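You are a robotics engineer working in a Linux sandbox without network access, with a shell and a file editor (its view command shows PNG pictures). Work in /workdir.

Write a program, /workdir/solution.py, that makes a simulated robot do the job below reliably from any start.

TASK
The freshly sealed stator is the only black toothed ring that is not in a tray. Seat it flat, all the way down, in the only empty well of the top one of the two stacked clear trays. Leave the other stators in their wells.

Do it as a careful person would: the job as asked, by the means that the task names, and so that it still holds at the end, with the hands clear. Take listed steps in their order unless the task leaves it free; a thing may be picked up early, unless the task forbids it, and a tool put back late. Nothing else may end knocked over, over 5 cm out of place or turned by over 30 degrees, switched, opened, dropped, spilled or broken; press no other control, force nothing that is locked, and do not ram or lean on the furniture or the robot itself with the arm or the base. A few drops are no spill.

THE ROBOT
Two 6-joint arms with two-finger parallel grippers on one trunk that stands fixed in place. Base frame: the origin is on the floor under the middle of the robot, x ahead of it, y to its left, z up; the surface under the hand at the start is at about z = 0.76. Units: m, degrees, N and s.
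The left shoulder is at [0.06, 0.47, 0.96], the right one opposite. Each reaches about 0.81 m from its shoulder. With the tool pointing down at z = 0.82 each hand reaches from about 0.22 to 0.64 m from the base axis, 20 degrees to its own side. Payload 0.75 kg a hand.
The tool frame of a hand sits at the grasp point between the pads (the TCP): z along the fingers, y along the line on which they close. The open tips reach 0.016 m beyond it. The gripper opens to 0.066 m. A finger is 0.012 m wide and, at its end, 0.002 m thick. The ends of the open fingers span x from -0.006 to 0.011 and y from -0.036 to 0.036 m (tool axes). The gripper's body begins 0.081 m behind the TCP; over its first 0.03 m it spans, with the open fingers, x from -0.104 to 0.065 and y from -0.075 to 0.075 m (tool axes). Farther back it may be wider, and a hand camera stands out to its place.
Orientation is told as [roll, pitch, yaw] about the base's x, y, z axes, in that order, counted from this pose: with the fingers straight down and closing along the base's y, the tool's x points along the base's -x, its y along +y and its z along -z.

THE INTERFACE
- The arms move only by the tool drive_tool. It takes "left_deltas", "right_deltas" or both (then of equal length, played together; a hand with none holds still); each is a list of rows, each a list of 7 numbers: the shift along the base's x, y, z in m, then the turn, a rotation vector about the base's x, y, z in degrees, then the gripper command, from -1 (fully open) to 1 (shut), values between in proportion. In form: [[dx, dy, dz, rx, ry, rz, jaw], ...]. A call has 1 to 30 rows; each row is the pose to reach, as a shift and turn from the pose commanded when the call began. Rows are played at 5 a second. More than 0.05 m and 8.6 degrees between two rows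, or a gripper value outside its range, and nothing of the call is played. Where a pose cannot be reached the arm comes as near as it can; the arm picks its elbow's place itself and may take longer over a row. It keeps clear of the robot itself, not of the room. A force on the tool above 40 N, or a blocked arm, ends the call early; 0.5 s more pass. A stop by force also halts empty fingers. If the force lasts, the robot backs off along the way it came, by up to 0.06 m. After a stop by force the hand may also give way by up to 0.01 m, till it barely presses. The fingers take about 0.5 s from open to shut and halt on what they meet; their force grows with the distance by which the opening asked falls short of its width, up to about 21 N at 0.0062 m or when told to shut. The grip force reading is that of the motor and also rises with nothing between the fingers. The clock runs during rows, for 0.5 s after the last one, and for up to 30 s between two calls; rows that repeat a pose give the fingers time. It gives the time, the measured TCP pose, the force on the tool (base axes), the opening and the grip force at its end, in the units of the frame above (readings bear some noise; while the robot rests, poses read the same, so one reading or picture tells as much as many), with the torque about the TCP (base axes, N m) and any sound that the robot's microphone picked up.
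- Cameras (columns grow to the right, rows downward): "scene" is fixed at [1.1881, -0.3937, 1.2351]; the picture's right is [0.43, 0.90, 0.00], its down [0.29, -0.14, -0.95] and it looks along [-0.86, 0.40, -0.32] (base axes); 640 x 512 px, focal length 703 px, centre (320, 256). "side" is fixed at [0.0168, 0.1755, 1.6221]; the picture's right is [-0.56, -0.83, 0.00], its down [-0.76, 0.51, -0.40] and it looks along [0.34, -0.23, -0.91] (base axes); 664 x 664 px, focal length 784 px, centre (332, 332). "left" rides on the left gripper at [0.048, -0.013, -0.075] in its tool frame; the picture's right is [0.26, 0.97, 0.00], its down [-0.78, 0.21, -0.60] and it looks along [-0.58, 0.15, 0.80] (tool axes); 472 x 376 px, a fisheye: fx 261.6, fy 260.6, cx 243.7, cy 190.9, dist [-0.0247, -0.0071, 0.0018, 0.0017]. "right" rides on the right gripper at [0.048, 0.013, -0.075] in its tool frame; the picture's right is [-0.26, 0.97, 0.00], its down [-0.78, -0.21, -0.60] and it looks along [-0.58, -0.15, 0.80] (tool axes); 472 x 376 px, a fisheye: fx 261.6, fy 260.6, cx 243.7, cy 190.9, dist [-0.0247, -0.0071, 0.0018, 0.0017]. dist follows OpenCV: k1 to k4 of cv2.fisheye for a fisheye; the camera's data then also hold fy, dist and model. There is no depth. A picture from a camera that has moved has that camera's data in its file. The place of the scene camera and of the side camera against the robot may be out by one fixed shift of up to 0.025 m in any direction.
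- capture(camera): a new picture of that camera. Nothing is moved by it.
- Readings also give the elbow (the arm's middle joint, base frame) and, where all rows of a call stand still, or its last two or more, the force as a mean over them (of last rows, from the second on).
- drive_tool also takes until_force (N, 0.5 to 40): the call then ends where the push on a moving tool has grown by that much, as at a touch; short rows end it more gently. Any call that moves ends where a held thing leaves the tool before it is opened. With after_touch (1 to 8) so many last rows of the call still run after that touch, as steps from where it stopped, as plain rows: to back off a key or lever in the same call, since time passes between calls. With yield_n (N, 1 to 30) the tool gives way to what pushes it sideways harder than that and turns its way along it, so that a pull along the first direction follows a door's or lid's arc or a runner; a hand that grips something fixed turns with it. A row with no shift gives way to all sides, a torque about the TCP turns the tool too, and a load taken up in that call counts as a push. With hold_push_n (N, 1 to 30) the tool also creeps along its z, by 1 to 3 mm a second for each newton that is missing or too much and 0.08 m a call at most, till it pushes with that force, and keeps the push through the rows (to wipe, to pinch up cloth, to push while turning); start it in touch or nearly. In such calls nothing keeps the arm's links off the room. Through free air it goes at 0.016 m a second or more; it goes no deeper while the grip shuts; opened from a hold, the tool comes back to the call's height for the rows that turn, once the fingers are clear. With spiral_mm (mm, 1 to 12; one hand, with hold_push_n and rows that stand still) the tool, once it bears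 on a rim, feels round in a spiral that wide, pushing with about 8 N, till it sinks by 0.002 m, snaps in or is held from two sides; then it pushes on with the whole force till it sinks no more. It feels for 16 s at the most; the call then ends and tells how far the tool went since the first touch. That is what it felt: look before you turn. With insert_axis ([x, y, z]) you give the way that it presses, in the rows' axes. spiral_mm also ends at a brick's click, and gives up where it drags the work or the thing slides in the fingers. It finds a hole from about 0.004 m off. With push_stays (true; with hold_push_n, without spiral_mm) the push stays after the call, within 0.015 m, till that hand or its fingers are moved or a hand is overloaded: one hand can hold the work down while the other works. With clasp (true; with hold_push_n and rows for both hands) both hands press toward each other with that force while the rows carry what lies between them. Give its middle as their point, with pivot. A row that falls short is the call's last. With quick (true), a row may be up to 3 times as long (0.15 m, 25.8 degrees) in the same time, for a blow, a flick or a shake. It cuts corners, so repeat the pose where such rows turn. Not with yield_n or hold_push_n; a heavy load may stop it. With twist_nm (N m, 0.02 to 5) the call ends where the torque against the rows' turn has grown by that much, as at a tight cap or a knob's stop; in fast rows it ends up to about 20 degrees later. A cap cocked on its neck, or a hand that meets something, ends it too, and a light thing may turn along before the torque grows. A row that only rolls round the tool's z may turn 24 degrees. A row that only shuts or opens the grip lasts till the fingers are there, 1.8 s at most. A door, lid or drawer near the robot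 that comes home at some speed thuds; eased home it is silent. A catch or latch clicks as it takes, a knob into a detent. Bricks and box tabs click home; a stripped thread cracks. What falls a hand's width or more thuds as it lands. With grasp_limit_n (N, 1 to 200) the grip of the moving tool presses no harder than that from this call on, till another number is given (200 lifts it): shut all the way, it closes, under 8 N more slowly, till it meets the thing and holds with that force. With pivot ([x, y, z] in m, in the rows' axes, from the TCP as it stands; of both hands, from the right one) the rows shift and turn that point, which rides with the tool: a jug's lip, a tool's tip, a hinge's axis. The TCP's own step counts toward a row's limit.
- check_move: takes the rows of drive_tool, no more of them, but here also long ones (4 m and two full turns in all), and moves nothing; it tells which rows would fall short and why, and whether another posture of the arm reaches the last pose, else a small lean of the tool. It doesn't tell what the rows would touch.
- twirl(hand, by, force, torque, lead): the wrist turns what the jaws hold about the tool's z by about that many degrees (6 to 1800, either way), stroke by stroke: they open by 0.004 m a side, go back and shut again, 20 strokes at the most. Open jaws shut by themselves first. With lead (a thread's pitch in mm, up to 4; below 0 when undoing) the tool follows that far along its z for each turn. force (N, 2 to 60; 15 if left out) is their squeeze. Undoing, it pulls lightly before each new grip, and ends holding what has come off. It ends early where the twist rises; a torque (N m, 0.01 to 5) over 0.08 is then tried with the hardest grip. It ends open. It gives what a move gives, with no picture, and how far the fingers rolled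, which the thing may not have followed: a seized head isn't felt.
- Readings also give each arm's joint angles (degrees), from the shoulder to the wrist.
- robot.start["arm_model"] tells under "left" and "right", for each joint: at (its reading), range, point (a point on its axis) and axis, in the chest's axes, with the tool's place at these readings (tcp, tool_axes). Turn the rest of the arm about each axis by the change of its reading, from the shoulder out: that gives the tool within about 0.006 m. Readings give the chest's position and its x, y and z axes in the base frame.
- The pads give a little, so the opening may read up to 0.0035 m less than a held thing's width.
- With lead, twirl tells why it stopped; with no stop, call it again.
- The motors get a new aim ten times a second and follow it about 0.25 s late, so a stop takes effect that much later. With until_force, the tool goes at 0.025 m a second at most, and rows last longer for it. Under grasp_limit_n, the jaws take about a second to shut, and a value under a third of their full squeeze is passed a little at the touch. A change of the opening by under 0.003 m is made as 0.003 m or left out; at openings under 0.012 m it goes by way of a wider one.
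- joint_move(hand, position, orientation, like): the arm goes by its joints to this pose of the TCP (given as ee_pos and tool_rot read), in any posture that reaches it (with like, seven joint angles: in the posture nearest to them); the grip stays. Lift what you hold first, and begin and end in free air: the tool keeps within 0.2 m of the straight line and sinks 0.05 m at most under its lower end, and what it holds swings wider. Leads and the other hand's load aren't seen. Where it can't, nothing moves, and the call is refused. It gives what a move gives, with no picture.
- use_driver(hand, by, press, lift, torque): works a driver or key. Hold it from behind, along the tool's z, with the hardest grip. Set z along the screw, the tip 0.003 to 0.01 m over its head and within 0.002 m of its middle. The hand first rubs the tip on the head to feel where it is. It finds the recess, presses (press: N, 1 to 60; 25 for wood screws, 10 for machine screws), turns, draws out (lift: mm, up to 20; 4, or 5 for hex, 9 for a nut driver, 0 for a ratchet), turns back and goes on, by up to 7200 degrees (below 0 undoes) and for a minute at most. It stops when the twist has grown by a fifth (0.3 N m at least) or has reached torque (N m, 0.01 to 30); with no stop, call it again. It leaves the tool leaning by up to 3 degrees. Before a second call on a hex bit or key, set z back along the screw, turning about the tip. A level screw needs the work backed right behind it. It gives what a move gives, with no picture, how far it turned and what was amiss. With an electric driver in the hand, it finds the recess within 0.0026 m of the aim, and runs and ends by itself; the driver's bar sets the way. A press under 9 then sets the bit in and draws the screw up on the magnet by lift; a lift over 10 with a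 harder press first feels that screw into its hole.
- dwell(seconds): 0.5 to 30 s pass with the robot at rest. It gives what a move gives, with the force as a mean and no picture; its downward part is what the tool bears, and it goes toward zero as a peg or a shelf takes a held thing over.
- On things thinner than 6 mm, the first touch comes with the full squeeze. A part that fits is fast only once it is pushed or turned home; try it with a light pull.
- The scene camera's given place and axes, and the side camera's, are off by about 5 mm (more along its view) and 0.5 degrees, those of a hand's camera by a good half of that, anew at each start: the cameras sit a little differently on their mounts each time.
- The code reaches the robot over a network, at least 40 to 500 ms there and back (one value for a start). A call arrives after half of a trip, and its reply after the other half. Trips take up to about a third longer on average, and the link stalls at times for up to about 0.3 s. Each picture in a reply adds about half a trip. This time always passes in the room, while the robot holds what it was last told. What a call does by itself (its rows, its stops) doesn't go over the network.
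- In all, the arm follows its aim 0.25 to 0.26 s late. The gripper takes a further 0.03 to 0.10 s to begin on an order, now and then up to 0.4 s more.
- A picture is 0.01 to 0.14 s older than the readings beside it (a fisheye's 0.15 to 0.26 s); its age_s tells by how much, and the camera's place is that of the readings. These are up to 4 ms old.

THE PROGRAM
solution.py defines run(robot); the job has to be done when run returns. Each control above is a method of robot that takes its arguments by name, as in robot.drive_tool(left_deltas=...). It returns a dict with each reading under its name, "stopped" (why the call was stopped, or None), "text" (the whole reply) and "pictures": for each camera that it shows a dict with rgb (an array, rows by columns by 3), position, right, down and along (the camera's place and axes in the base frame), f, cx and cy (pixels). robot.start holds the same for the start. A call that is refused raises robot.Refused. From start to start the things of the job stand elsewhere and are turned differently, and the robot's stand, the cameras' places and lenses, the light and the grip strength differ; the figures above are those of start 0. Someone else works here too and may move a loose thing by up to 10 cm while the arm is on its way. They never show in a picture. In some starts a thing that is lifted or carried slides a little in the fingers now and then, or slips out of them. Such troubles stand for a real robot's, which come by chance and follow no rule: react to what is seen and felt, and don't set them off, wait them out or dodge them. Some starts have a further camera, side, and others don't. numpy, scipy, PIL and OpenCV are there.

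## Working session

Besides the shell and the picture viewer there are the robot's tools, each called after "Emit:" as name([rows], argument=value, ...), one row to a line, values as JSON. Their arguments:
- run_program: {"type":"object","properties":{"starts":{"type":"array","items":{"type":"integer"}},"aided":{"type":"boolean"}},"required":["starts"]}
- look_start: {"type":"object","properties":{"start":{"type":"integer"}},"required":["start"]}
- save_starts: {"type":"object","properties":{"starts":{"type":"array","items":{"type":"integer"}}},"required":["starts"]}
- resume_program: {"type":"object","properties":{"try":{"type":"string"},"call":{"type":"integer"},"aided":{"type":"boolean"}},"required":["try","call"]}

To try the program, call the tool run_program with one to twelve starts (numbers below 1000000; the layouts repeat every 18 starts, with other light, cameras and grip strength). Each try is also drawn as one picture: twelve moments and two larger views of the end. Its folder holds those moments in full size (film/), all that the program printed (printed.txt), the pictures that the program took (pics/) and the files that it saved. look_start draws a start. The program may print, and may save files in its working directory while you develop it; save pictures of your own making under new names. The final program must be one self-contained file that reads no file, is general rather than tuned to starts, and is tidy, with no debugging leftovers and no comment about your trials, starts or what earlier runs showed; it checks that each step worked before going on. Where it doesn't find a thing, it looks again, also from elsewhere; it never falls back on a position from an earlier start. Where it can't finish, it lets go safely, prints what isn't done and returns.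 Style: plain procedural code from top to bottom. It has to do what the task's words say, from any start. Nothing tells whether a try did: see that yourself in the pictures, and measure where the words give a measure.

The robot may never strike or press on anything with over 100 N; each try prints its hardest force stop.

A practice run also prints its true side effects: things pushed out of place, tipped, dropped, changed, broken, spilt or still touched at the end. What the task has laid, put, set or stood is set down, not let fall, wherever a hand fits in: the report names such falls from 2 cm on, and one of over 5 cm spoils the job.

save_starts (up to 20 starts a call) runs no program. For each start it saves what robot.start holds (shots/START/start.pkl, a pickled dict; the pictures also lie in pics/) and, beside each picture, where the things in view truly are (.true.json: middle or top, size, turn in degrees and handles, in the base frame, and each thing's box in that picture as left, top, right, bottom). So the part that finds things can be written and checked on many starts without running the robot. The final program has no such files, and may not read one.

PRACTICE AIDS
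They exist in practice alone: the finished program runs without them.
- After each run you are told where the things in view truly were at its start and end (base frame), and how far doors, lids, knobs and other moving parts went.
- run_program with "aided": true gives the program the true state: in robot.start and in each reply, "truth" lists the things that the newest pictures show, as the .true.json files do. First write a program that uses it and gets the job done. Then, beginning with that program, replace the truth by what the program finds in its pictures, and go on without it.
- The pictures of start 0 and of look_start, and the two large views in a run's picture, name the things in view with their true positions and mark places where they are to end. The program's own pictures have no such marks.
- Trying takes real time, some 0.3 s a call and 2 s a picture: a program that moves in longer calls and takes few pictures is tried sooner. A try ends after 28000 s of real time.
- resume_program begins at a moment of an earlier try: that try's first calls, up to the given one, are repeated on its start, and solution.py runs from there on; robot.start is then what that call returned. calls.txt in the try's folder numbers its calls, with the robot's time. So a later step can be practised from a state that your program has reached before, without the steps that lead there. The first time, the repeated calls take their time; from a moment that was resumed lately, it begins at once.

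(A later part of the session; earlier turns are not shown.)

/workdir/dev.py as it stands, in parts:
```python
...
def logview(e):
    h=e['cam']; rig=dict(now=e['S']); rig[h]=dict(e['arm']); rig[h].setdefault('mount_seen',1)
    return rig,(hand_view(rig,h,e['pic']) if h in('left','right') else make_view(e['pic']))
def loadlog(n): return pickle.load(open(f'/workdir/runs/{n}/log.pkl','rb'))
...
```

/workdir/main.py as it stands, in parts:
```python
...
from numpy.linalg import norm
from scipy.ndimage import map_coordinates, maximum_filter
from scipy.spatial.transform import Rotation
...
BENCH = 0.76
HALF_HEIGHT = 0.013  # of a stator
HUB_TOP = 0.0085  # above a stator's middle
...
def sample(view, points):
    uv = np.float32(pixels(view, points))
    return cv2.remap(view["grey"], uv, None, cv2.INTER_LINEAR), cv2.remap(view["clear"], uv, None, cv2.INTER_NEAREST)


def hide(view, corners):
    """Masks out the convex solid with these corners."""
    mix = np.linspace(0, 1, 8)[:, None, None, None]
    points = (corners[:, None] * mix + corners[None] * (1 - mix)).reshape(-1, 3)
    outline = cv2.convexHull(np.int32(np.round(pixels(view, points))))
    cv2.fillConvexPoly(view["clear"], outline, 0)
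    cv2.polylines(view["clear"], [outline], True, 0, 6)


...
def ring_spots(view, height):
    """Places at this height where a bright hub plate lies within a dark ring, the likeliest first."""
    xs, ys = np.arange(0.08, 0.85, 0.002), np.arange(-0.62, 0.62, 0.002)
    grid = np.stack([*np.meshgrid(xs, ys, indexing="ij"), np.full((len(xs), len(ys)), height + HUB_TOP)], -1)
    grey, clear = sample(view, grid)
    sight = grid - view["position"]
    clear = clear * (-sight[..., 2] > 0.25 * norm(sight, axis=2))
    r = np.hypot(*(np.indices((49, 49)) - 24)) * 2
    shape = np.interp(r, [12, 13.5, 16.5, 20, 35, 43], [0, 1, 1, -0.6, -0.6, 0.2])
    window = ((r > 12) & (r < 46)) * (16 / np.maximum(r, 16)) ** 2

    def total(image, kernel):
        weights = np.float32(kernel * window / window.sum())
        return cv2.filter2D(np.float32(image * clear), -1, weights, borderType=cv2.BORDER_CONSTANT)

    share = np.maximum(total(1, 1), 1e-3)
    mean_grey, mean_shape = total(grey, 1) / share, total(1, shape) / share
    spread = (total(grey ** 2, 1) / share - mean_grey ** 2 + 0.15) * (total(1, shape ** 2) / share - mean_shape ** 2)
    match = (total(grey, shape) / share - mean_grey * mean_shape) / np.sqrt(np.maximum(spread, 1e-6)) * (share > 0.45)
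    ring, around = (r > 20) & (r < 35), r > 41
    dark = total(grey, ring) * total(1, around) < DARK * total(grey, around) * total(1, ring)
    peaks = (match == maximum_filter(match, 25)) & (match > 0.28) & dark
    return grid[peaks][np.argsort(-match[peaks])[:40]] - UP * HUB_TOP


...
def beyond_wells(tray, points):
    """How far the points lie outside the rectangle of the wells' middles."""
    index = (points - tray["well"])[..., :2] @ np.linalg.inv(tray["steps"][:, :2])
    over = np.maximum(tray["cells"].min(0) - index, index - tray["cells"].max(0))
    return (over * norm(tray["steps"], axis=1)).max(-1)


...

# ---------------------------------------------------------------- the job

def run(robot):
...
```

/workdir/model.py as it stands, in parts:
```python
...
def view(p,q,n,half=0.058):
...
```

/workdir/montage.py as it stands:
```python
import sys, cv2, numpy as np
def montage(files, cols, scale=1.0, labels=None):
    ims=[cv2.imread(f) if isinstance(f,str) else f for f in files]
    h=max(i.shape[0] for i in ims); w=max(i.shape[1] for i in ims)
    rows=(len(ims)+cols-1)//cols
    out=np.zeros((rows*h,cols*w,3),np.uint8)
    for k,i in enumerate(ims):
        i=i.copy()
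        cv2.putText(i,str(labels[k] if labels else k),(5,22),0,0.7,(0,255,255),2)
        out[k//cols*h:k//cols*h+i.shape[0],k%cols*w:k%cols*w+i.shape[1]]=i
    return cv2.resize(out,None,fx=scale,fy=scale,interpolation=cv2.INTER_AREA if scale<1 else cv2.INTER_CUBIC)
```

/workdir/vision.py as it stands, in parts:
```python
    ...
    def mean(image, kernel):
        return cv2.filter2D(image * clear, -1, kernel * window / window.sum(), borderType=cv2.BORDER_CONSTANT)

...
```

View /workdir/tmp/m.png

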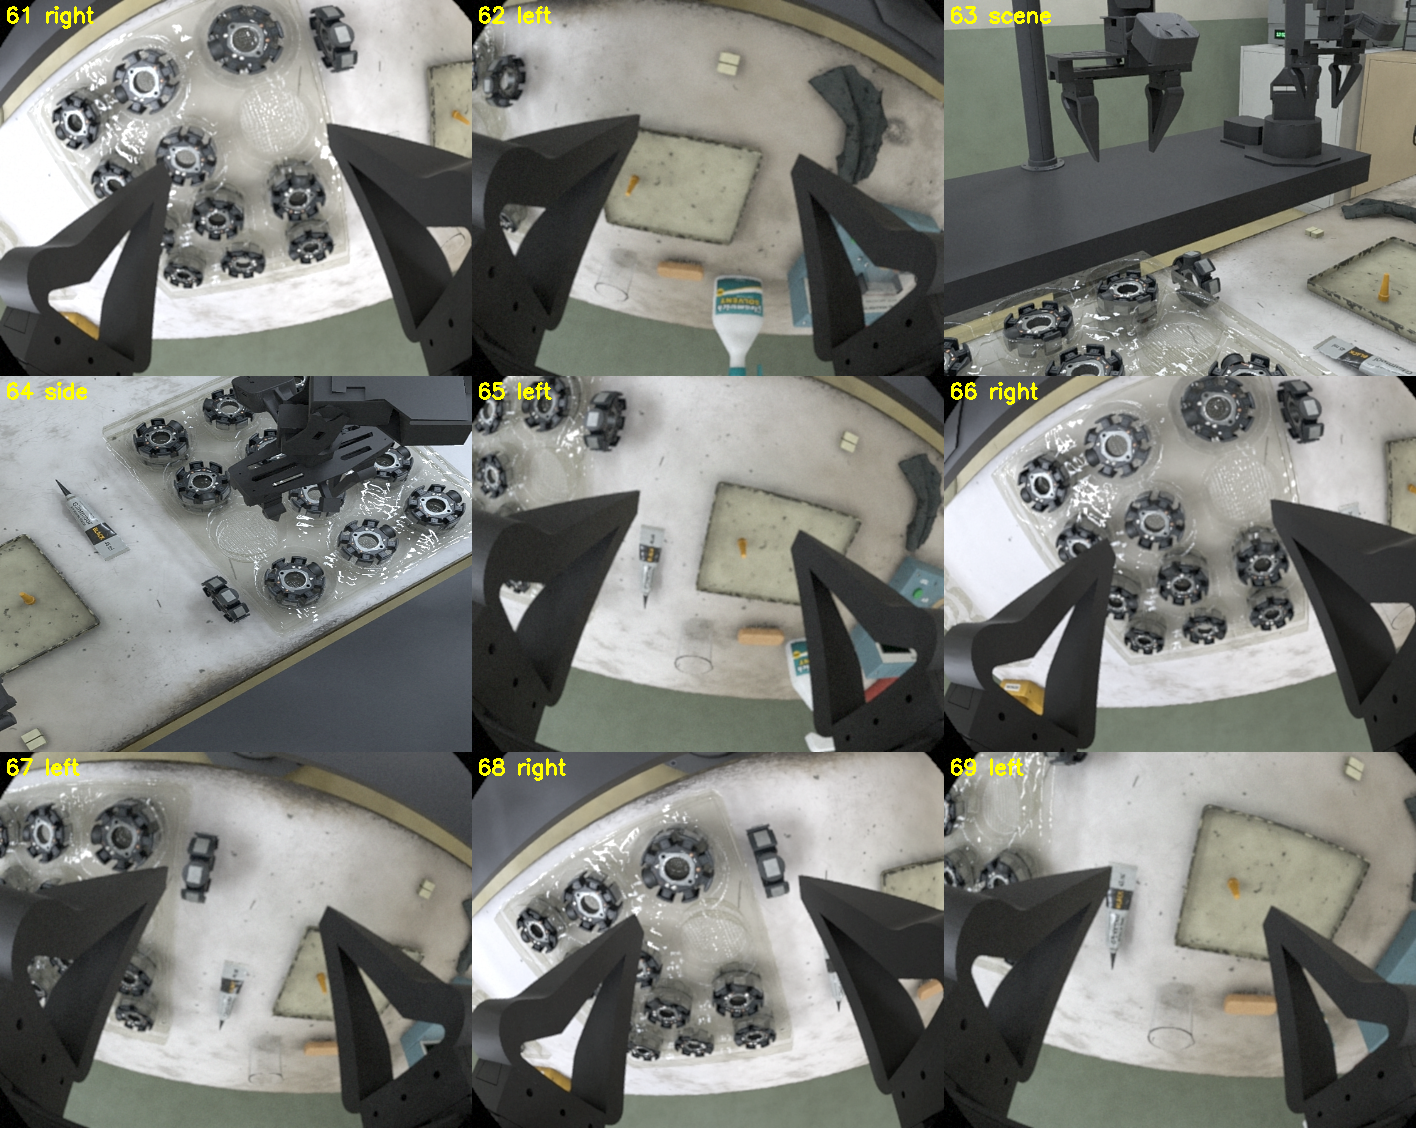

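```bash
cd /workdir; python - <<'EOF'
s=open('main.py').read()
s=s.replace('''    xs, ys = np.arange(0.08, 0.85, 0.002), np.arange(-0.62, 0.62, 0.002)
    grid = np.stack([*np.meshgrid(xs, ys, indexing="ij"), np.full((len(xs), len(ys)), height + HUB_TOP)], -1)
    grey, clear = sample(view, grid)
''','''    grid = level_grid(height + HUB_TOP)
    grey, clear = sample(view, grid)
''')
s=s.replace('''def hide(view, corners):''','''def level_grid(height):
    """Points 2 mm apart at this height over the whole bench."""
    x, y = np.mgrid[0.08:0.85:0.002, -0.62:0.62:0.002]
    return np.dstack([x, y, np.full(x.shape, height)])


def hide(view, corners):''')
s=s.replace('HALF_HEIGHT = 0.013  # of a stator','RADIUS, HALF_HEIGHT = 0.0385, 0.013  # of a stator')
s=s.replace('from scipy.ndimage import map_coordinates, maximum_filter','from scipy.ndimage import binary_closing, label, map_coordinates, maximum_filter')
s=s.replace('''# ---------------------------------------------------------------- the job
''','''def standing_in(view, tray):
    """The middle and the axis of a dark shape beside the tray that fits a stator on its edge, or None."""
    grid = level_grid(BENCH + RADIUS)
    grey, clear = sample(view, grid)
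    beside = beyond_wells(tray, grid) > 0.055
    dark = grey < 0.7 * np.percentile(grey[clear > 0], 75)
    shapes, count = label(binary_closing(dark & beside | (clear == 0), np.ones((5, 5))))
    for number in range(1, count + 1):
        points = grid[shapes == number]
        if 400 < len(points) < 1500:
            sight = points.mean(0) - view["position"]
            smear = sight[:2] / sight[2] * RADIUS / 2
            spreads, ways = np.linalg.eigh(np.cov(points[:, :2].T) - np.outer(smear, smear))
            if -0.005 ** 2 < spreads[0] < 0.014 ** 2 and 0.017 ** 2 < spreads[1] < 0.027 ** 2:
                return points.mean(0), np.r_[ways[:, 0], 0]
    return None


# ---------------------------------------------------------------- the job
''')
open('main.py','w').write(s)
EOF
cat > a23.py <<'EOF'
from dev import *
import glob,sys,re
def tray_of(e):
    w=[t for t in e['truth'] if 'well' in t['name']]
    return w and dict(well=np.r_[w[0]['centre'][:2] if 'centre' in w[0] else w[0]['top'][:2],0.802],steps=np.array([[0.11,0,0],[0,0.12,0]]),cells=np.array(list(product(range(-1,3),range(-2,1)))))
for n in sys.argv[1:]:
    L=loadlog(n); tray=next(t for t in map(tray_of,L) if t)
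    for i,e in enumerate(L):
        if e['tag'] not in('overlook','find_sealed','find_tray','hover'): continue
        rig,v=logview(e); r=standing_in(v,tray); t=[(t['centre'],t['tilt']) for t in e['truth'] if 'sealed' in t['name']]
        if r or (t and 45<t[0][1]<135): print(n,i,e['cam'],e['tag'],r and (r[0].round(3),r[1].round(2)),t)
EOF
python a23.py 022_start136 022_start135 019_start100 020_start115
```

```text
022_start136 2 right hover (array([0.357, 0.056, 0.798]), array([-0.8, -0.6,  0. ])) [([0.374, 0.058, 0.773], 0)]
022_start136 10 right hover (array([0.369, 0.053, 0.798]), array([-0.79, -0.62,  0.  ])) [([0.386, 0.053, 0.773], 180)]
022_start136 36 right hover (array([0.325, 0.055, 0.798]), array([-0.61, -0.79,  0.  ])) [([0.336, 0.058, 0.773], 180)]
022_start136 61 right overlook None [([0.315, -0.012, 0.799], 90)]
022_start136 62 left find_sealed None [([0.315, -0.012, 0.799], 90)]
022_start136 63 scene find_sealed None [([0.315, -0.012, 0.799], 90)]
022_start136 64 side find_sealed (array([ 0.312, -0.016,  0.798]), array([-0.01, -1.  ,  0.  ])) [([0.315, -0.012, 0.799], 90)]
022_start136 65 left find_sealed None [([0.315, -0.012, 0.799], 90)]
022_start136 66 right find_sealed None [([0.315, -0.012, 0.799], 90)]
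022_start136 67 left find_sealed (array([0.317, 0.007, 0.798]), array([ 0.02, -1.  ,  0.  ])) [([0.315, -0.012, 0.799], 90)]
022_start136 68 right find_sealed None [([0.315, -0.012, 0.799], 90)]
022_start136 69 left find_sealed None [([0.315, -0.012, 0.799], 90)]
022_start136 70 right find_sealed None [([0.315, -0.012, 0.799], 90)]
022_start136 71 left find_sealed None [([0.315, -0.012, 0.799], 90)]
022_start136 72 right find_sealed None [([0.315, -0.012, 0.799], 90)]
022_start136 73 left find_sealed None [([0.315, -0.012, 0.799], 90)]
022_start136 74 right find_sealed None [([0.315, -0.012, 0.799], 90)]
022_start135 105 right overlook (array([ 0.334, -0.031,  0.798]), array([-0.03, -1.  ,  0.  ])) [([0.482, -0.037, 0.834], 7)]
022_start135 108 side find_sealed (array([ 0.336, -0.034,  0.798]), array([ 0.03, -1.  ,  0.  ])) [([0.482, -0.037, 0.834], 7)]
022_start135 109 left find_sealed (array([ 0.335, -0.032,  0.798]), array([ 0.03, -1.  ,  0.  ])) [([0.482, -0.037, 0.834], 7)]
022_start135 110 right find_sealed (array([ 0.331, -0.034,  0.798]), array([-0.03, -1.  ,  0.  ])) [([0.482, -0.037, 0.834], 7)]
022_start135 112 right find_sealed (array([ 0.331, -0.035,  0.798]), array([ 0.06, -1.  ,  0.  ])) [([0.482, -0.037, 0.834], 7)]
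019_start100 19 right overlook (array([ 0.613, -0.04 ,  0.798]), array([-0.1, -1. ,  0. ])) [([0.543, 0.082, 0.773], 0)]
019_start100 31 right overlook (array([ 0.605, -0.04 ,  0.798]), array([-0.12, -0.99,  0.  ])) [([0.265, 0.03, 0.773], 0)]
```

```bash
cd /workdir; python - <<'EOF'
s=open('main.py').read()
a=s.index('def standing_in'); b=s.index('# ---------------------------------------------------------------- the job')
s=s[:a]+'''def standing_in(view, tray):
    """The middle and the axis of a dark shape beside the tray that fits a stator on its edge, or None."""
    grid = level_grid(BENCH + RADIUS)
    grey, clear = sample(view, grid)
    dark = grey < 0.7 * np.percentile(grey[clear > 0], 75)
    shapes, count = label(binary_closing(dark | (clear == 0), np.ones((5, 5))))
    for points in (grid[shapes == number] for number in range(1, count + 1)):
        if 350 < len(points) < 1500 and beyond_wells(tray, points.mean(0)) > 0.055:
            sight = points.mean(0) - view["position"]
            smear = sight[:2] / sight[2] * RADIUS / 2
            spreads, ways = np.linalg.eigh(np.cov(points[:, :2].T) - np.outer(smear, smear))
            print("DBG",points.mean(0).round(3),len(points),(np.sign(spreads)*np.abs(spreads)**.5*1000).round(1))
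            if -0.005 ** 2 < spreads[0] < 0.014 ** 2 and 0.017 ** 2 < spreads[1] < 0.027 ** 2:
                return points.mean(0), np.r_[ways[:, 0], 0]
    return None


'''+s[b:]
open('main.py','w').write(s)
EOF
python a23.py 022_start136 | tail -42 | cut -c1-130
```

```text
DBG [0.357 0.052 0.798] 1242 [17.5 18.7]
DBG [0.347 0.059 0.798] 1219 [17.5 18.5]
DBG [0.357 0.056 0.798] 1028 [13.1 17.3]
022_start136 2 right hover (array([0.357, 0.056, 0.798]), array([-0.8, -0.6,  0. ])) [([0.374, 0.058, 0.773], 0)]
DBG [0.361 0.051 0.798] 1191 [17.1 18.5]
DBG [0.369 0.053 0.798] 1023 [13.4 17.3]
022_start136 10 right hover (array([0.369, 0.053, 0.798]), array([-0.79, -0.62,  0.  ])) [([0.386, 0.053, 0.773], 180)]
DBG [0.629 0.436 0.798] 632 [-27.4  23. ]
DBG [0.315 0.05  0.798] 1169 [17.5 18.4]
DBG [0.325 0.055 0.798] 946 [13.3 17.5]
022_start136 36 right hover (array([0.325, 0.055, 0.798]), array([-0.61, -0.79,  0.  ])) [([0.336, 0.058, 0.773], 180)]
DBG [0.629 0.435 0.798] 655 [-28.3  22.9]
022_start136 61 right overlook None [([0.315, -0.012, 0.799], 90)]
DBG [0.628 0.436 0.798] 663 [-28.2  23.2]
022_start136 62 left find_sealed None [([0.315, -0.012, 0.799], 90)]
022_start136 63 scene find_sealed None [([0.315, -0.012, 0.799], 90)]
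DBG [ 0.312 -0.016  0.798] 516 [ 9.7 21.5]
022_start136 64 side find_sealed (array([ 0.312, -0.016,  0.798]), array([-0.01, -1.  ,  0.  ])) [([0.315, -0.012, 0.799], 90)]
022_start136 65 left find_sealed None [([0.315, -0.012, 0.799], 90)]
022_start136 66 right find_sealed None [([0.315, -0.012, 0.799], 90)]
DBG [0.317 0.007 0.798] 457 [ 9.4 21.7]
022_start136 67 left find_sealed (array([0.317, 0.007, 0.798]), array([ 0.02, -1.  ,  0.  ])) [([0.315, -0.012, 0.799], 90)]
022_start136 68 right find_sealed None [([0.315, -0.012, 0.799], 90)]
022_start136 69 left find_sealed None [([0.315, -0.012, 0.799], 90)]
022_start136 70 right find_sealed None [([0.315, -0.012, 0.799], 90)]
DBG [0.643 0.431 0.798] 478 [-18.6  23.6]
DBG [0.676 0.465 0.798] 362 [-20.   23.6]
022_start136 71 left find_sealed None [([0.315, -0.012, 0.799], 90)]
022_start136 72 right find_sealed None [([0.315, -0.012, 0.799], 90)]
DBG [0.641 0.444 0.798] 672 [-27.7  23.9]
022_start136 73 left find_sealed None [([0.315, -0.012, 0.799], 90)]
022_start136 74 right find_sealed None [([0.315, -0.012, 0.799], 90)]
```

```bash
cd /workdir && wc -l main.py && cat main.py
```

```text
937 main.py
"""Seats the loose stator in the empty well of the upper tray.

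Stators are found by fitting a drawn model to the pictures. The clear tray is read from the grid that
its stators form. The loose stator is pinched by its wall, one finger in the bore and one on a pole
shoe, and lowered into the well until it bears. If only the far hand reaches it, that hand first sets
it down within reach of the other. If it has fallen on its sealed face, it is turned over by passing
it from hand to hand. Lengths are in m unless a comment says mm.
"""
from itertools import chain, permutations, product

import cv2
import numpy as np
from numpy.linalg import norm
from scipy.ndimage import binary_closing, label, map_coordinates, maximum_filter
from scipy.spatial.transform import Rotation

UP = np.array([0.0, 0.0, 1.0])
DOWNWARD = np.diag([-1.0, 1.0, -1.0])  # tool axes with the fingers straight down
SIDE = {"left": 1, "right": -1}
OTHER = {"left": "right", "right": "left"}

BENCH = 0.76
RADIUS, HALF_HEIGHT = 0.0385, 0.013  # of a stator
HUB_TOP = 0.0085  # above a stator's middle
WALL = 0.025  # from a stator's axis to the middle of its wall
TRAY_RIM = 0.07  # from the outer wells to the tray's edge
TRAY_TOP = 0.021  # above the middle of a seated stator
PATCH = 112  # side of the square in which a stator is fitted, mm
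DARK = 0.85  # most that a stator's ring reaches of the grey level round it
MATCH, FAINT_MATCH = 0.48, 0.33  # least correlation that counts as a stator, and as one before a dark gripper
GLINT = 0.0045  # more than the plain underside shows

OPEN, READY = 0.066, 0.044  # finger gaps
EASY_REACH, FULL_REACH = 0.548, 0.585  # shoulder to wrist; a straighter arm reads its friction as force
PLAY = np.radians([0.2, 1.1, 0.5, 0.2, 0.3, 0.25])  # how far friction lets each joint trail its command
REST = (0.27, 0.30, 1.0)  # places of the left hand; those of the right are mirrored
LOOKOUTS = [(0.32, 0.14, 1.04), (0.26, 0.04, 1.0), (0.40, 0.14, 1.0), (0.38, 0.28, 1.06), (0.23, 0.24, 1.06)]
MEETING = (0.43, 0.0, 0.98)  # where one hand passes the stator to the other
WAY_IN = (0.33, 0.2, 0.98)  # turning level from here keeps the wrist off its dead point

# One finger in tool axes, y counted from its pad.
TIP = np.array([[-1.6, 0, 16.5], [8.1, 0, 16.5], [8.1, 2, 16.5]]) / 1000
TIP_EDGES = [(TIP[0] + [-0.0126, 0.0035, -0.035], TIP[0]), (TIP[0], TIP[1]),
             (TIP[2], TIP[2] + [0.0069, 0.0157, -0.035])]
FINGER = np.vstack([TIP, np.array([[-28, 7, -57], [-28, 40, -57], [19, 5, -40], [19, 27, -40]]) / 1000])
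KNUCKLE = np.array([[23, 5, -42], [23, 27, -42], [27, 6, -52], [27, 27, -52], [18, 6, -75],
                    [18, 31, -75], [-28, 7, -57], [-28, 7, -75]]) / 1000
BODY = np.array(list(product((-0.104, 0.065), (-0.075, 0.0, 0.075), [-0.081])))


def turn(vector):
    return Rotation.from_rotvec(vector).as_matrix()


def angle_between(axes, other):
    return np.degrees(Rotation.from_matrix(axes @ other.T).magnitude())


def alignment(start, end):
    """The shortest turn that takes one unit vector to another."""
    axis = np.cross(start, end)
    return turn(axis * np.arctan2(norm(axis), start @ end) / (norm(axis) + 1e-12))


def blur(image, sigma):
    return cv2.GaussianBlur(image, (0, 0), sigma)


# ---------------------------------------------------------------- pictures

def make_view(picture):
    """A picture with its camera's axes, its grey levels and the mask of its usable pixels."""
    grey = np.sqrt(np.asarray(picture["rgb"], np.float32).mean(2))
    rows, columns = np.indices(grey.shape)
    clear = np.hypot(columns - picture["cx"], rows - picture["cy"]) < (picture["f"] if "dist" in picture else np.inf)
    axes = np.array([picture["right"], picture["down"], picture["along"]], float).T
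    return dict(picture, position=np.array(picture["position"], float), axes=axes, grey=grey, clear=np.float32(clear))


def pixels(view, points):
    q = (np.asarray(points) - view["position"]) @ view["axes"]
    if "dist" in view:
        radius = np.hypot(q[..., 0], q[..., 1]) + 1e-9
        angle = np.arctan2(radius, q[..., 2])
        scale = angle * np.polyval([*view["dist"][::-1], 1.0], angle ** 2) / radius
    else:
        scale = 1 / np.maximum(q[..., 2], 1e-3)
    return np.stack([view["f"] * scale * q[..., 0] + view["cx"],
                     view.get("fy", view["f"]) * scale * q[..., 1] + view["cy"]], -1)


def sample(view, points):
    uv = np.float32(pixels(view, points))
    return cv2.remap(view["grey"], uv, None, cv2.INTER_LINEAR), cv2.remap(view["clear"], uv, None, cv2.INTER_NEAREST)


def level_grid(height):
    """Points 2 mm apart at this height over the whole bench."""
    x, y = np.mgrid[0.08:0.85:0.002, -0.62:0.62:0.002]
    return np.dstack([x, y, np.full(x.shape, height)])


def hide(view, corners):
    """Masks out the convex solid with these corners."""
    mix = np.linspace(0, 1, 8)[:, None, None, None]
    points = (corners[:, None] * mix + corners[None] * (1 - mix)).reshape(-1, 3)
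    outline = cv2.convexHull(np.int32(np.round(pixels(view, points))))
    cv2.fillConvexPoly(view["clear"], outline, 0)
    cv2.polylines(view["clear"], [outline], True, 0, 6)


def fit_mount(view, gap):
    """How far a hand camera sits from its given place, from the finger tips in a view in tool axes.

    Also gives the share of the tips' outline that was found.
    """
    grey = blur(np.log(view["grey"] ** 2 + 15), 1.0)
    along = np.linspace(0.12, 0.88, 14)[:, None]
    edges = [((np.array(edge) + [0, gap / 2, 0]) * [1, side, 1], side) for side in (-1, 1) for edge in TIP_EDGES]
    points = np.vstack([a + (b - a) * along for (a, b), _ in edges])
    ahead = np.vstack([a + (b - a) * (along + 0.01) for (a, b), _ in edges])
    sides = np.repeat([side for _, side in edges], len(along))[:, None]
    shift = np.zeros(3)
    for reach in (16, 12, 8, 5, 3, 2):
        uv = pixels(view, points - shift)
        way = pixels(view, ahead - shift) - uv
        out = sides * way[:, ::-1] * [1, -1] / norm(way, axis=1)[:, None]
        steps = np.arange(-reach, reach + 0.05, 0.1)
        line = uv[:, None] + steps[:, None] * out[:, None]
        outer, inner = (map_coordinates(grey, (line + s * out[:, None]).T[::-1], order=1).T for s in (1, -1))
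        miss, trust = steps[(outer - inner).argmax(1)], np.clip((outer - inner).max(1) / 0.4 - 0.4, 0, 1)
        slope = np.stack([((pixels(view, points - shift - d) - uv) * out).sum(1) for d in np.eye(3) * 0.001], 1)
        step = np.zeros(3)
        for _ in range(10):
            weight = trust / np.hypot(1, (miss - slope @ step) / (0.3 * reach))
            step = np.linalg.lstsq(np.vstack([slope * weight[:, None], np.eye(3) * 0.2]),
                                   np.r_[miss * weight, -shift * 200], rcond=None)[0]
        shift = shift + step * 0.001
    return shift, np.mean((np.abs(miss) < 1) & (trust > 0.3))


# ---------------------------------------------------------------- stators in a picture

def stator_slices():
    """The stator as level slices of shade and cover, at 1 mm a pixel. Its wound pole lies along x."""
    y, x = np.indices((257, 257), np.float32) / 2 - 64
    r, angle = np.hypot(x, y), np.arctan2(y, x)
    folded = (angle + np.pi / 8) % (np.pi / 4) - np.pi / 8
    u, v = r * np.cos(folded), np.abs(r * np.sin(folded))
    wound = np.abs(angle) < np.pi / 8
    ear_u, ear_v = np.abs(r * np.cos(angle + 3 * np.pi / 8)), np.abs(r * np.sin(angle + 3 * np.pi / 8))
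    ear = np.hypot(ear_u - 19.3, ear_v)
    plate = (r < 17.5) | (ear < 4.0) | ((0.73 * ear_u + 0.68 * ear_v < 17.5) & (ear_u > 9.6) & (ear_u < 19.2))
    hub, core = (u < 25) & (r > 13.5), ~wound & (v < 4.9) & (u > 24) & (r < 36.5)
    shoe = ~wound & (r > 35.5) & (r < 38.5) & (v < 9.9)
    slices = [(0.0, np.dstack([12 + 1.7 * (r < 27) - 5.4 / (1 + np.exp((r - 36.5) / 3)), 1 + 0 * r]))]
    for z in (0.5, 3, 5.5, 8, 10.5, 13, 15.5, 18, 20, 21.5, 24, 26):
        shade = np.zeros_like(r)
        shade[wound & (u > 24) & (u < 38.3) & (np.hypot(v, z - 13) < 12.3)] = 6.1
        if 5 < z < 21:
            shade[hub | core] = 4.3
            shade[hub & (r < 16.4)] = 6.0
        if z == 21.5:
            shade[hub | core] = 6.5
            shade[hub & plate] = 10.6
            shade[ear < 2.2] = 2.6
        shade[shoe] = 6.4 if z == 26 else 4.3
        shade[shoe & (r > 37.2) & (2 < z < 22)] = 9.5
        slices.append((z, np.dstack([shade, shade > 0])))
    return [(z / 1000 - HALF_HEIGHT, blur(np.float32(layer), 0.9)[::2, ::2].copy()) for z, layer in slices]


SLICES = stator_slices()


def cut_patch(view, place):
    """The picture round a place as a plain lens aimed at it would show it, at 1 mm a pixel."""
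    distance = norm(place - view["position"])
    sight = (place - view["position"]) / distance
    across = np.cross(view["axes"][:, 1], sight)
    across /= norm(across)
    frame = np.array([across, np.cross(sight, across), sight])
    lens = np.array([[distance * 1000, 0, PATCH / 2], [0, distance * 1000, PATCH / 2], [0, 0, 1]]) @ frame
    down, right = np.indices((PATCH, PATCH)) - PATCH / 2
    grey, clear = sample(view, place + np.dstack([right, down]) @ frame[:2] / 1000)
    disc = np.hypot(down, right) < 48
    return dict(grey=grey, clear=clear * disc, cover=clear[disc].mean(), frame=frame, lens=lens,
                eye=view["position"], distance=distance, softness=1100 * distance / view["f"])


def draw_stator(patch, place, axes):
    image = 0
    for height, layer in SLICES:
        origin = place - patch["eye"] + axes @ [-0.064, -0.064, height]
        warp = patch["lens"] @ np.column_stack([axes[:, 0] / 1000, axes[:, 1] / 1000, origin])
        seen = cv2.warpPerspective(layer, warp, (PATCH, PATCH), borderMode=cv2.BORDER_REPLICATE)
        image = image * (1 - seen[..., 1]) + seen[..., 0]
    return blur(image, patch["softness"])


def detail(image, clear, sigma):
    """The band of detail that is compared, free of grain and of slow changes in light."""
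    fine, broad = (blur(np.float32(image * clear), s) / (blur(clear, s) + 1e-6) for s in (sigma, 3 + 2 * sigma))
    return (fine - broad) * clear


def spins(axes, degrees):
    return [axes @ turn(UP * angle) for angle in np.radians(degrees)]


def search_stator(view, place, choices, reach):
    """The best place and axes among these axes and the shifts across the view (up to reach, mm)."""
    patch = cut_patch(view, place)
    seen, clear = np.pad(detail(patch["grey"], patch["clear"], 1.5), reach), np.pad(patch["clear"], reach)
    trials = []
    for axes in choices:
        drawn = detail(draw_stator(patch, place, axes), np.ones_like(patch["clear"]), 1.5)
        match = cv2.matchTemplate(seen, drawn, cv2.TM_CCORR)
        match /= np.sqrt(np.abs(cv2.matchTemplate(clear, drawn ** 2, cv2.TM_CCORR)) + 1)
        _, score, _, at = cv2.minMaxLoc(match)
        trials.append((score, place + np.subtract(at, reach) @ patch["frame"][:2] / 1000, axes))
    return max(trials, key=lambda trial: trial[0])[1:]


def refine_stator(view, place, axes, sigma, tilt):
    """Robust least squares on a stator's place and spin, and on its tilt if asked."""
    patch = cut_patch(view, place)
    if patch["cover"] < 0.3:
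        return dict(place=place, axes=axes, score=0.0, cover=patch["cover"])
    used = patch["clear"] > 0
    units = np.zeros((6, 6))
    units[:3, :3] = patch["frame"] * [[0.0005], [0.0005], [0.01 * patch["distance"]]]
    units[3:, 3:] = 0.02 * axes.T[::-1]
    units = units[:6 if tilt else 4]

    def model(change):
        drawn = draw_stator(patch, place + change[:3], turn(change[3:]) @ axes)
        return detail(drawn, patch["clear"], sigma)[used]

    change = np.zeros(6)
    seen, drawn = detail(patch["grey"], patch["clear"], sigma)[used], model(change)
    slopes = np.stack([model(unit) - drawn for unit in units], 1)
    for _ in range(4):
        weight, basis = np.ones(len(seen)), np.column_stack([slopes, drawn])
        for _ in range(2):
            step = np.linalg.lstsq(basis * weight[:, None], seen * weight, rcond=None)[0]
            weight = 1 / np.hypot(1, (seen - basis @ step) / (0.7 * seen.std() + 1e-6))
        change = change + np.clip(step[:-1] / max(step[-1], 0.2), -3, 3) @ units
        drawn = model(change)
    score = seen @ drawn / (norm(seen) * norm(drawn) + 1e-6)
    return dict(place=place + change[:3], axes=turn(change[3:]) @ axes, score=score, cover=patch["cover"])


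def track_stator(view, place, axes, tilt=True, least=MATCH):
    """The stator that is near this place and these axes, or None."""
    place, axes = search_stator(view, place, spins(axes, range(-20, 21, 10)), 12)
    fit = dict(place=place, axes=axes)
    for sigma in (2.2, 1.4, 0.8):
        fit = refine_stator(view, fit["place"], fit["axes"], sigma, tilt)
    return fit if fit["score"] > least else None


def fit_stator(view, place, normal=UP, tilt=False):
    """The stator of unknown spin that is near this place and faces about this way, or None."""
    choices = spins(alignment(UP, normal), range(0, 180, 15))
    rough = refine_stator(view, *search_stator(view, place, choices, 12), 2.5, tilt)
    if rough["score"] < 0.35:
        return None
    return track_stator(view, *search_stator(view, rough["place"], spins(rough["axes"], range(0, 360, 15)), 4), tilt)


def best_of(fits):
    return max(filter(None, fits), key=lambda fit: fit["score"], default=None)


def glint(view, stator):
    """How strongly bright specks stand out round the hub plate in a close view. Only the sealed face has them."""
    u, v = np.meshgrid(np.linspace(0.016, 0.026, 21), np.linspace(-0.008, 0.008, 33))
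    specks = [0.0]
    for axes in spins(stator["axes"], range(0, 360, 45)):
        grey, clear = sample(view, stator["place"] + np.dstack([u, v, 0 * u + HUB_TOP]) @ axes.T)
        dv, du = np.gradient(blur(np.log(grey + 0.5), 1.0))
        (dvv, duv), duu = np.gradient(dv), np.gradient(du, axis=1)
        peak = np.maximum(-(duu + dvv) / 2 - np.hypot((duu - dvv) / 2, duv), 0)
        specks.extend(peak[(np.abs(u - 0.021) < 0.002) & (np.abs(v) < 0.005) & (clear > 0)])
    return np.sqrt(np.mean(np.square(specks)))


def ring_spots(view, height):
    """Places at this height where a bright hub plate lies within a dark ring, the likeliest first."""
    grid = level_grid(height + HUB_TOP)
    grey, clear = sample(view, grid)
    sight = grid - view["position"]
    clear = clear * (-sight[..., 2] > 0.25 * norm(sight, axis=2))
    r = np.hypot(*(np.indices((49, 49)) - 24)) * 2
    shape = np.interp(r, [12, 13.5, 16.5, 20, 35, 43], [0, 1, 1, -0.6, -0.6, 0.2])
    window = ((r > 12) & (r < 46)) * (16 / np.maximum(r, 16)) ** 2

    def total(image, kernel):
        weights = np.float32(kernel * window / window.sum())
        return cv2.filter2D(np.float32(image * clear), -1, weights, borderType=cv2.BORDER_CONSTANT)

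    share = np.maximum(total(1, 1), 1e-3)
    mean_grey, mean_shape = total(grey, 1) / share, total(1, shape) / share
< truncated lines 307-639 >
...r pole, finger, lean in product(range(1, 8), (-1, 1), leans):
        out = turn(UP * pole * np.pi / 4)[:, 0]
        axes = turn(out * np.radians(lean)) @ np.column_stack([np.cross(UP, out * finger), out * finger, -UP])
        yield dict(position=out * WALL + UP * 0.002 - axes @ [0.003, 0, 0.0095], axes=axes, finger=finger, lean=lean)


def plan_grip(rig, hand, tray, stator, reach):
    """The easiest pinch within this reach, away from those that have just failed, or None. A lean gains reach."""
    on_tray = beyond_wells(tray, stator["place"]) < TRAY_RIM
    grips = []
    for grip in pinches(range(-20, 21, 5)):
        position, axes = grip_pose(stator, grip)
        needed = stretch(rig, hand, position + UP * 0.08, axes)
        room = tray_clearance(tray, position, axes)
        if needed < reach and (on_tray or room > 0.002) and wrist_allows(hand, axes):
            cost = abs(grip["lean"]) / 10 + (max(needed - 0.52, 0) / 0.02) ** 2 + max(0.02 - room, 0) / 0.005
            cost += 1.5 * (grip["finger"] != SIDE[hand]) + angle_between(axes, tool_pose(rig, hand)[1]) / 90
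            cost += sum(max(0.04 - norm((position - spot)[:2]), 0) / 0.01 for spot in rig["failed_at"])
            grips.append((cost, grip))
    return min(grips, key=lambda entry: entry[0])[1] if grips else None


def passing_spot(rig, tray):
    """A spot on the bench along the tray's side toward the far hand, as near both shoulders as can be."""
    wells, far = tray["well"] + tray["cells"] @ tray["steps"], own_side(OTHER[tray["hand"]], REST)
    outward = max((sign * step / norm(step) for step in tray["steps"] for sign in (-1, 1)),
                  key=lambda way: far @ way - (wells @ way).max())
    spots = [np.r_[spot[:2], BENCH + HALF_HEIGHT] for spot in wells + outward * (TRAY_RIM + 0.075)
             if beyond_wells(tray, spot) > TRAY_RIM]
    return min(spots, key=lambda spot: max(stretch(rig, hand, spot, DOWNWARD) for hand in SIDE))


def choose_hand(rig, tray, stator):
    """The hand that serves the tray if it reaches the stator with ease or has been passed it, else the other."""
    near, far = tray["hand"], OTHER[tray["hand"]]
    first_reach = FULL_REACH if norm((stator["place"] - passing_spot(rig, tray))[:2]) < 0.025 else EASY_REACH
    for hand, reach in ((near, first_reach), (far, EASY_REACH), (near, FULL_REACH), (far, FULL_REACH)):
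        if plan_grip(rig, hand, tray, stator, reach):
            return hand, reach
    return None, None


def held_stator(rig, hand, held):
    """Looks at the stator in the fingers and notes how it lies in tool axes. Gives the view, or None if it is gone."""
    if not 0.018 < finger_gap(rig, hand) < 0.034:
        print(f"The {hand} hand has no hold on the stator.")
        return None
    view = look(rig, hand)
    position, axes = tool_pose(rig, hand)
    fit = track_stator(view, position + axes @ held["place"], axes @ held["axes"])
    if fit:
        held.update(place=(fit["place"] - position) @ axes, axes=axes.T @ fit["axes"])
    rim = [[0.042 * np.cos(a), 0.042 * np.sin(a), z] for a in np.radians(range(0, 360, 20)) for z in (-0.013, 0.013)]
    hide(view, position + (held["place"] + rim @ held["axes"].T) @ axes.T)
    held["outlook"] = dict(view, position=rig[hand]["eye"], axes=rig[hand]["sight"])
    return view


def pinch(rig, hand, stator, grip, least=MATCH):
    """Closes in along the stator's axis, looking at it on the way, and grips. Gives its pose in tool axes, or None."""
    set_gap(rig, hand, READY)
    for height in (0.055, 0.028, 0.028, 0.028):
        if not move(rig, hand, *grip_pose(stator, grip, height), 0.003, 0.015):
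            return None
        view = look(rig, hand)
        stator = track_stator(view, stator["place"], stator["axes"], least=least)
        if stator is None:
            return None
        if height > 0.03:
            shine = glint(view, stator)
            upside_down = shine < min(GLINT, rig.setdefault("first_glint", shine) / 2)
        elif norm((pose_error(rig, hand, *grip_pose(stator, grip))[:3] @ stator["axes"])[:2]) < 0.0035:
            break
    for _ in range(2):
        drive(rig, hand, *grip_pose(stator, grip), 0.008)
        stator = track_stator(look(rig, hand), stator["place"], stator["axes"], least=least)
        if stator is None:
            return None
        miss = pose_error(rig, hand, *grip_pose(stator, grip))[:3] @ stator["axes"]
        if miss[2] > -0.003:
            break
    if norm(miss[:2]) > 0.007 or miss[2] < -0.006:
        return None
    set_gap(rig, hand, 0.0)
    held = dict(place=-grip["position"] @ grip["axes"], axes=grip["axes"].T, upside_down=upside_down)
    if held_stator(rig, hand, held):
        return held
    set_gap(rig, hand, READY)
    return None


def hover(rig, hand, tray, stator, grip):
    """Goes right above the stator and finds it again from there. Gives it, or None."""
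    travel(rig, OTHER[hand], own_side(OTHER[hand], REST))
    position, axes = grip_pose(stator, grip)
    position[2] = max(position[2], BENCH + 0.02)
    if not travel(rig, hand, position + UP * 0.05 - axes[:, 2] * 0.06, axes, 0.01):
        return None
    view = look(rig, hand)
    stator = fit_stator(view, stator["place"], stator["axes"][:, 2], True)
    return stator if is_sealed(rig, view, tray, stator) else sealed_in(rig, view, tray)


def pick_up(rig, tray, stator):
    """Pinches the stator. Gives the hand (None if neither reaches) and its pose in tool axes (None if it failed)."""
    for _ in range(3):
        hand, reach = choose_hand(rig, tray, stator)
        stator = hand and hover(rig, hand, tray, stator, plan_grip(rig, hand, tray, stator, reach))
        grip = stator and plan_grip(rig, hand, tray, stator, reach + 0.008)
        if grip or not stator:
            break
    if not grip:
        return hand, None
    position, axes = grip_pose(stator, grip, 0.09)
    above = norm(pose_error(rig, hand, position, axes)[:2]) < 0.025 or move(rig, hand, position, axes, 0.01)
    held = pinch(rig, hand, stator, grip) if above else None
    rig["failed_at"] = [] if held else rig["failed_at"] + [grip_pose(stator, grip)[0]]
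    return hand, held


# ---------------------------------------------------------------- carrying and setting down

def carry_pose(held, place, axes, normal=UP):
    """The tool's pose nearest these axes that has the held stator at this place, square to the normal."""
    axes = alignment(axes @ held["axes"][:, 2], normal) @ axes
    return place - axes @ held["place"], axes


def headings(rig, hand, held, place):
    """The tool's poses that have the held stator at this place, each with the effort that it takes."""
    present = tool_pose(rig, hand)[1]
    choices = []
    for spin in np.radians(np.arange(-180, 180, 10)):
        position, axes = carry_pose(held, place, turn(UP * spin) @ present)
        strain = (max(stretch(rig, hand, position + UP * 0.06, axes) - 0.52, 0) / 0.02) ** 2
        if spin == 0 or wrist_allows(hand, axes):
            choices.append((strain + abs(spin) / 5, position, axes))
    return choices


def neighbours_in_view(tray, held, position, axes):
    """How many of the well's neighbours the camera would see past the fingers and the held stator."""
    rings = [(ring_of(place) - position) @ axes for place in neighbours(tray)[:5]]
    return sum(sample(held["outlook"], ring)[1].mean() ** 2 for ring in rings)


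def carry(rig, hand, held, place, axes, within, normal=UP):
    """Brings the held stator to a place, allowing for slides. Gives the last view, or None if it is lost."""
    for _ in range(3):
        move(rig, hand, *carry_pose(held, place, axes, normal), within, 0.015)
        view = held_stator(rig, hand, held)
        if view is None or norm(pose_error(rig, hand, *carry_pose(held, place, axes, normal))[:3]) < within + 0.004:
            break
    return view


def held_place(rig, hand, held):
    position, axes = tool_pose(rig, hand)
    return position + axes @ held["place"]


def lift(rig, hand, held, height):
    place = held_place(rig, hand, held)
    return carry(rig, hand, held, np.r_[place[:2], max(height, place[2] + 0.03)], tool_pose(rig, hand)[1], 0.008)


def lower(rig, hand, held, place, axes, normal=UP):
    """Lowers the held stator onto a place until it bears, then takes the push off it."""
    for height in (0.012, -0.005, -0.011, -0.017, -0.023):
        position, aim = carry_pose(held, place + UP * height, axes, normal)
        if not drive(rig, hand, position, aim, 0.007):
            return
        short = pose_error(rig, hand, position, aim)
        if -short[2] > (0.007 if height > 0 else 0.003):
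            play_rows(rig, hand, [-short / 2, -short])
            return


def let_go(rig, hand):
    """Opens the fingers a little, so that neither pushes anything, and draws them straight out."""
    set_gap(rig, hand, max(finger_gap(rig, hand) + 0.007, 0.034))
    position, axes = tool_pose(rig, hand)
    move(rig, hand, position + UP * 0.045, axes, 0.012, 0.01)


def put_on_bench(rig, hand, tray, held):
    """Sets the held stator down where both hands reach it."""
    spot = passing_spot(rig, tray)
    on_tray = beyond_wells(tray, held_place(rig, hand, held)) < TRAY_RIM + 0.05
    height = tray["well"][2] + 0.06 if on_tray else spot[2] + 0.04
    _, _, axes = min(headings(rig, hand, held, spot),
                     key=lambda pose: pose[0] + max(0.02 - tray_clearance(tray, *pose[1:]), 0) / 0.005)
    if lift(rig, hand, held, height) and carry(rig, hand, held, np.r_[spot[:2], height], axes, 0.006):
        lower(rig, hand, held, spot, axes)


def put_in_well(rig, hand, tray, held):
    """Lowers the held stator to the floor of the well. Tells whether the hand may open now."""
    _, _, axes = min(headings(rig, hand, held, tray["well"]),
                     key=lambda pose: pose[0] - neighbours_in_view(tray, held, pose[1] + UP * 0.05, pose[2]))
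    for _ in range(3):
        if not lift(rig, hand, held, tray["well"][2] + 0.06):
            return True
        for height, within in ((0.06, 0.008), (0.045, 0.003)):
            view = carry(rig, hand, held, tray["well"] + UP * height, axes, within, tray["normal"])
            if view is None:
                return True
            seen = follow_tray(view, tray)
        if not seen:
            return False
        lower(rig, hand, held, tray["well"], axes, tray["normal"])
        if held_stator(rig, hand, held) is None or held_place(rig, hand, held)[2] < tray["well"][2] + 0.007:
            return True
    return False


# ---------------------------------------------------------------- turning over

def facing(hand):
    """The tool's axes with the fingers level and pointing at the other hand."""
    return turn([-SIDE[hand] * np.pi / 2, 0, 0]) @ DOWNWARD


def take_over(rig, hand, place, axes, free):
    """Pinches the stator that the other hand holds out, at its free side. Gives its pose in tool axes, or None."""
    aim = facing(hand) @ turn([0, -np.radians(20), 0])  # the lean lets the camera see past the other gripper
    if not travel(rig, hand, place + free - aim[:, 2] * 0.11, aim, 0.01):
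        return None
    view, choices = look(rig, hand), spins(axes, range(0, 360, 45))
    guesses = [place + axes @ [x, y, 0] for x, y in product((-0.025, 0, 0.025), repeat=2)]
    starts = [search_stator(view, guess, choices, 12) for guess in guesses]
    stator = best_of(track_stator(view, *start, least=FAINT_MATCH) for start in starts)
    if stator is None:
        return None
    grip = min(pinches((-20, 20)), key=lambda grip: angle_between(grip_pose(stator, grip)[1], aim) / 90
               + norm(grip_pose(stator, grip)[0] - stator["place"] - free) / WALL)
    return pinch(rig, hand, stator, grip, FAINT_MATCH)


def turn_over(rig, giver, held):
    """Passes the stator to the other hand, which takes it by the far face. Gives the hand that has it, and how."""
    if not (lift(rig, giver, held, BENCH + 0.11) and carry(rig, giver, held, own_side(giver, WAY_IN), DOWNWARD, 0.01)
            and carry(rig, giver, held, MEETING, facing(giver), 0.006, -facing(giver)[:, 2])):
        return giver, None
    position, axes = tool_pose(rig, giver)
    far_face = axes @ held["axes"] * [1, -1, -1]
    taken = take_over(rig, OTHER[giver], position + axes @ held["place"], far_face, axes @ held["place"])
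    hand, held = (OTHER[giver], taken) if taken else (giver, held)
    set_gap(rig, OTHER[hand], READY)
    position, axes = tool_pose(rig, OTHER[hand])
    move(rig, OTHER[hand], position - axes[:, 2] * 0.09, axes, 0.012, 0.01)
    travel(rig, OTHER[hand], own_side(OTHER[hand], REST))
    set_gap(rig, OTHER[hand], OPEN)
    return hand, carry(rig, hand, held, own_side(hand, WAY_IN), DOWNWARD, 0.01) and held


def standing_in(view, tray):
    """The middle and the axis of a dark shape beside the tray that fits a stator on its edge, or None."""
    grid = level_grid(BENCH + RADIUS)
    grey, clear = sample(view, grid)
    dark = grey < 0.7 * np.percentile(grey[clear > 0], 75)
    shapes, count = label(binary_closing(dark | (clear == 0), np.ones((5, 5))))
    for points in (grid[shapes == number] for number in range(1, count + 1)):
        if 350 < len(points) < 1500 and beyond_wells(tray, points.mean(0)) > 0.055:
            sight = points.mean(0) - view["position"]
            smear = sight[:2] / sight[2] * RADIUS / 2
            spreads, ways = np.linalg.eigh(np.cov(points[:, :2].T) - np.outer(smear, smear))
            print("DBG",points.mean(0).round(3),len(points),(np.sign(spreads)*np.abs(spreads)**.5*1000).round(1))
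            if -0.005 ** 2 < spreads[0] < 0.014 ** 2 and 0.017 ** 2 < spreads[1] < 0.027 ** 2:
                return points.mean(0), np.r_[ways[:, 0], 0]
    return None


# ---------------------------------------------------------------- the job

def run(robot):
    rig = make_rig(robot)
    tray = find_tray(rig)
    if tray is None:
        print("Not done: found no tray of stators with one empty well.")
        return
    for tries_left in range(15, -1, -1):
        stator = find_sealed(rig, tray)
        if stator is None:
            print("Not done: the sealed stator is nowhere to be seen.")
            return
        if is_seated(tray, stator):
            print("Done: the sealed stator lies flat in the well, level with its neighbours.")
            return
        hand, held = pick_up(rig, tray, stator) if tries_left else (None, None)
        if hand is None:
            print("Not done: the sealed stator is not seated", "and is out of reach." if tries_left else "yet.")
            return
        if held and held["upside_down"]:
            hand, held = turn_over(rig, hand, held)
        if held:
            if hand != tray["hand"] or held["upside_down"] or not put_in_well(rig, hand, tray, held):
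                put_on_bench(rig, hand, tray, held)
            let_go(rig, hand)
        travel(rig, hand, own_side(hand, LOOKOUTS[0]))
        set_gap(rig, hand, OPEN)
```

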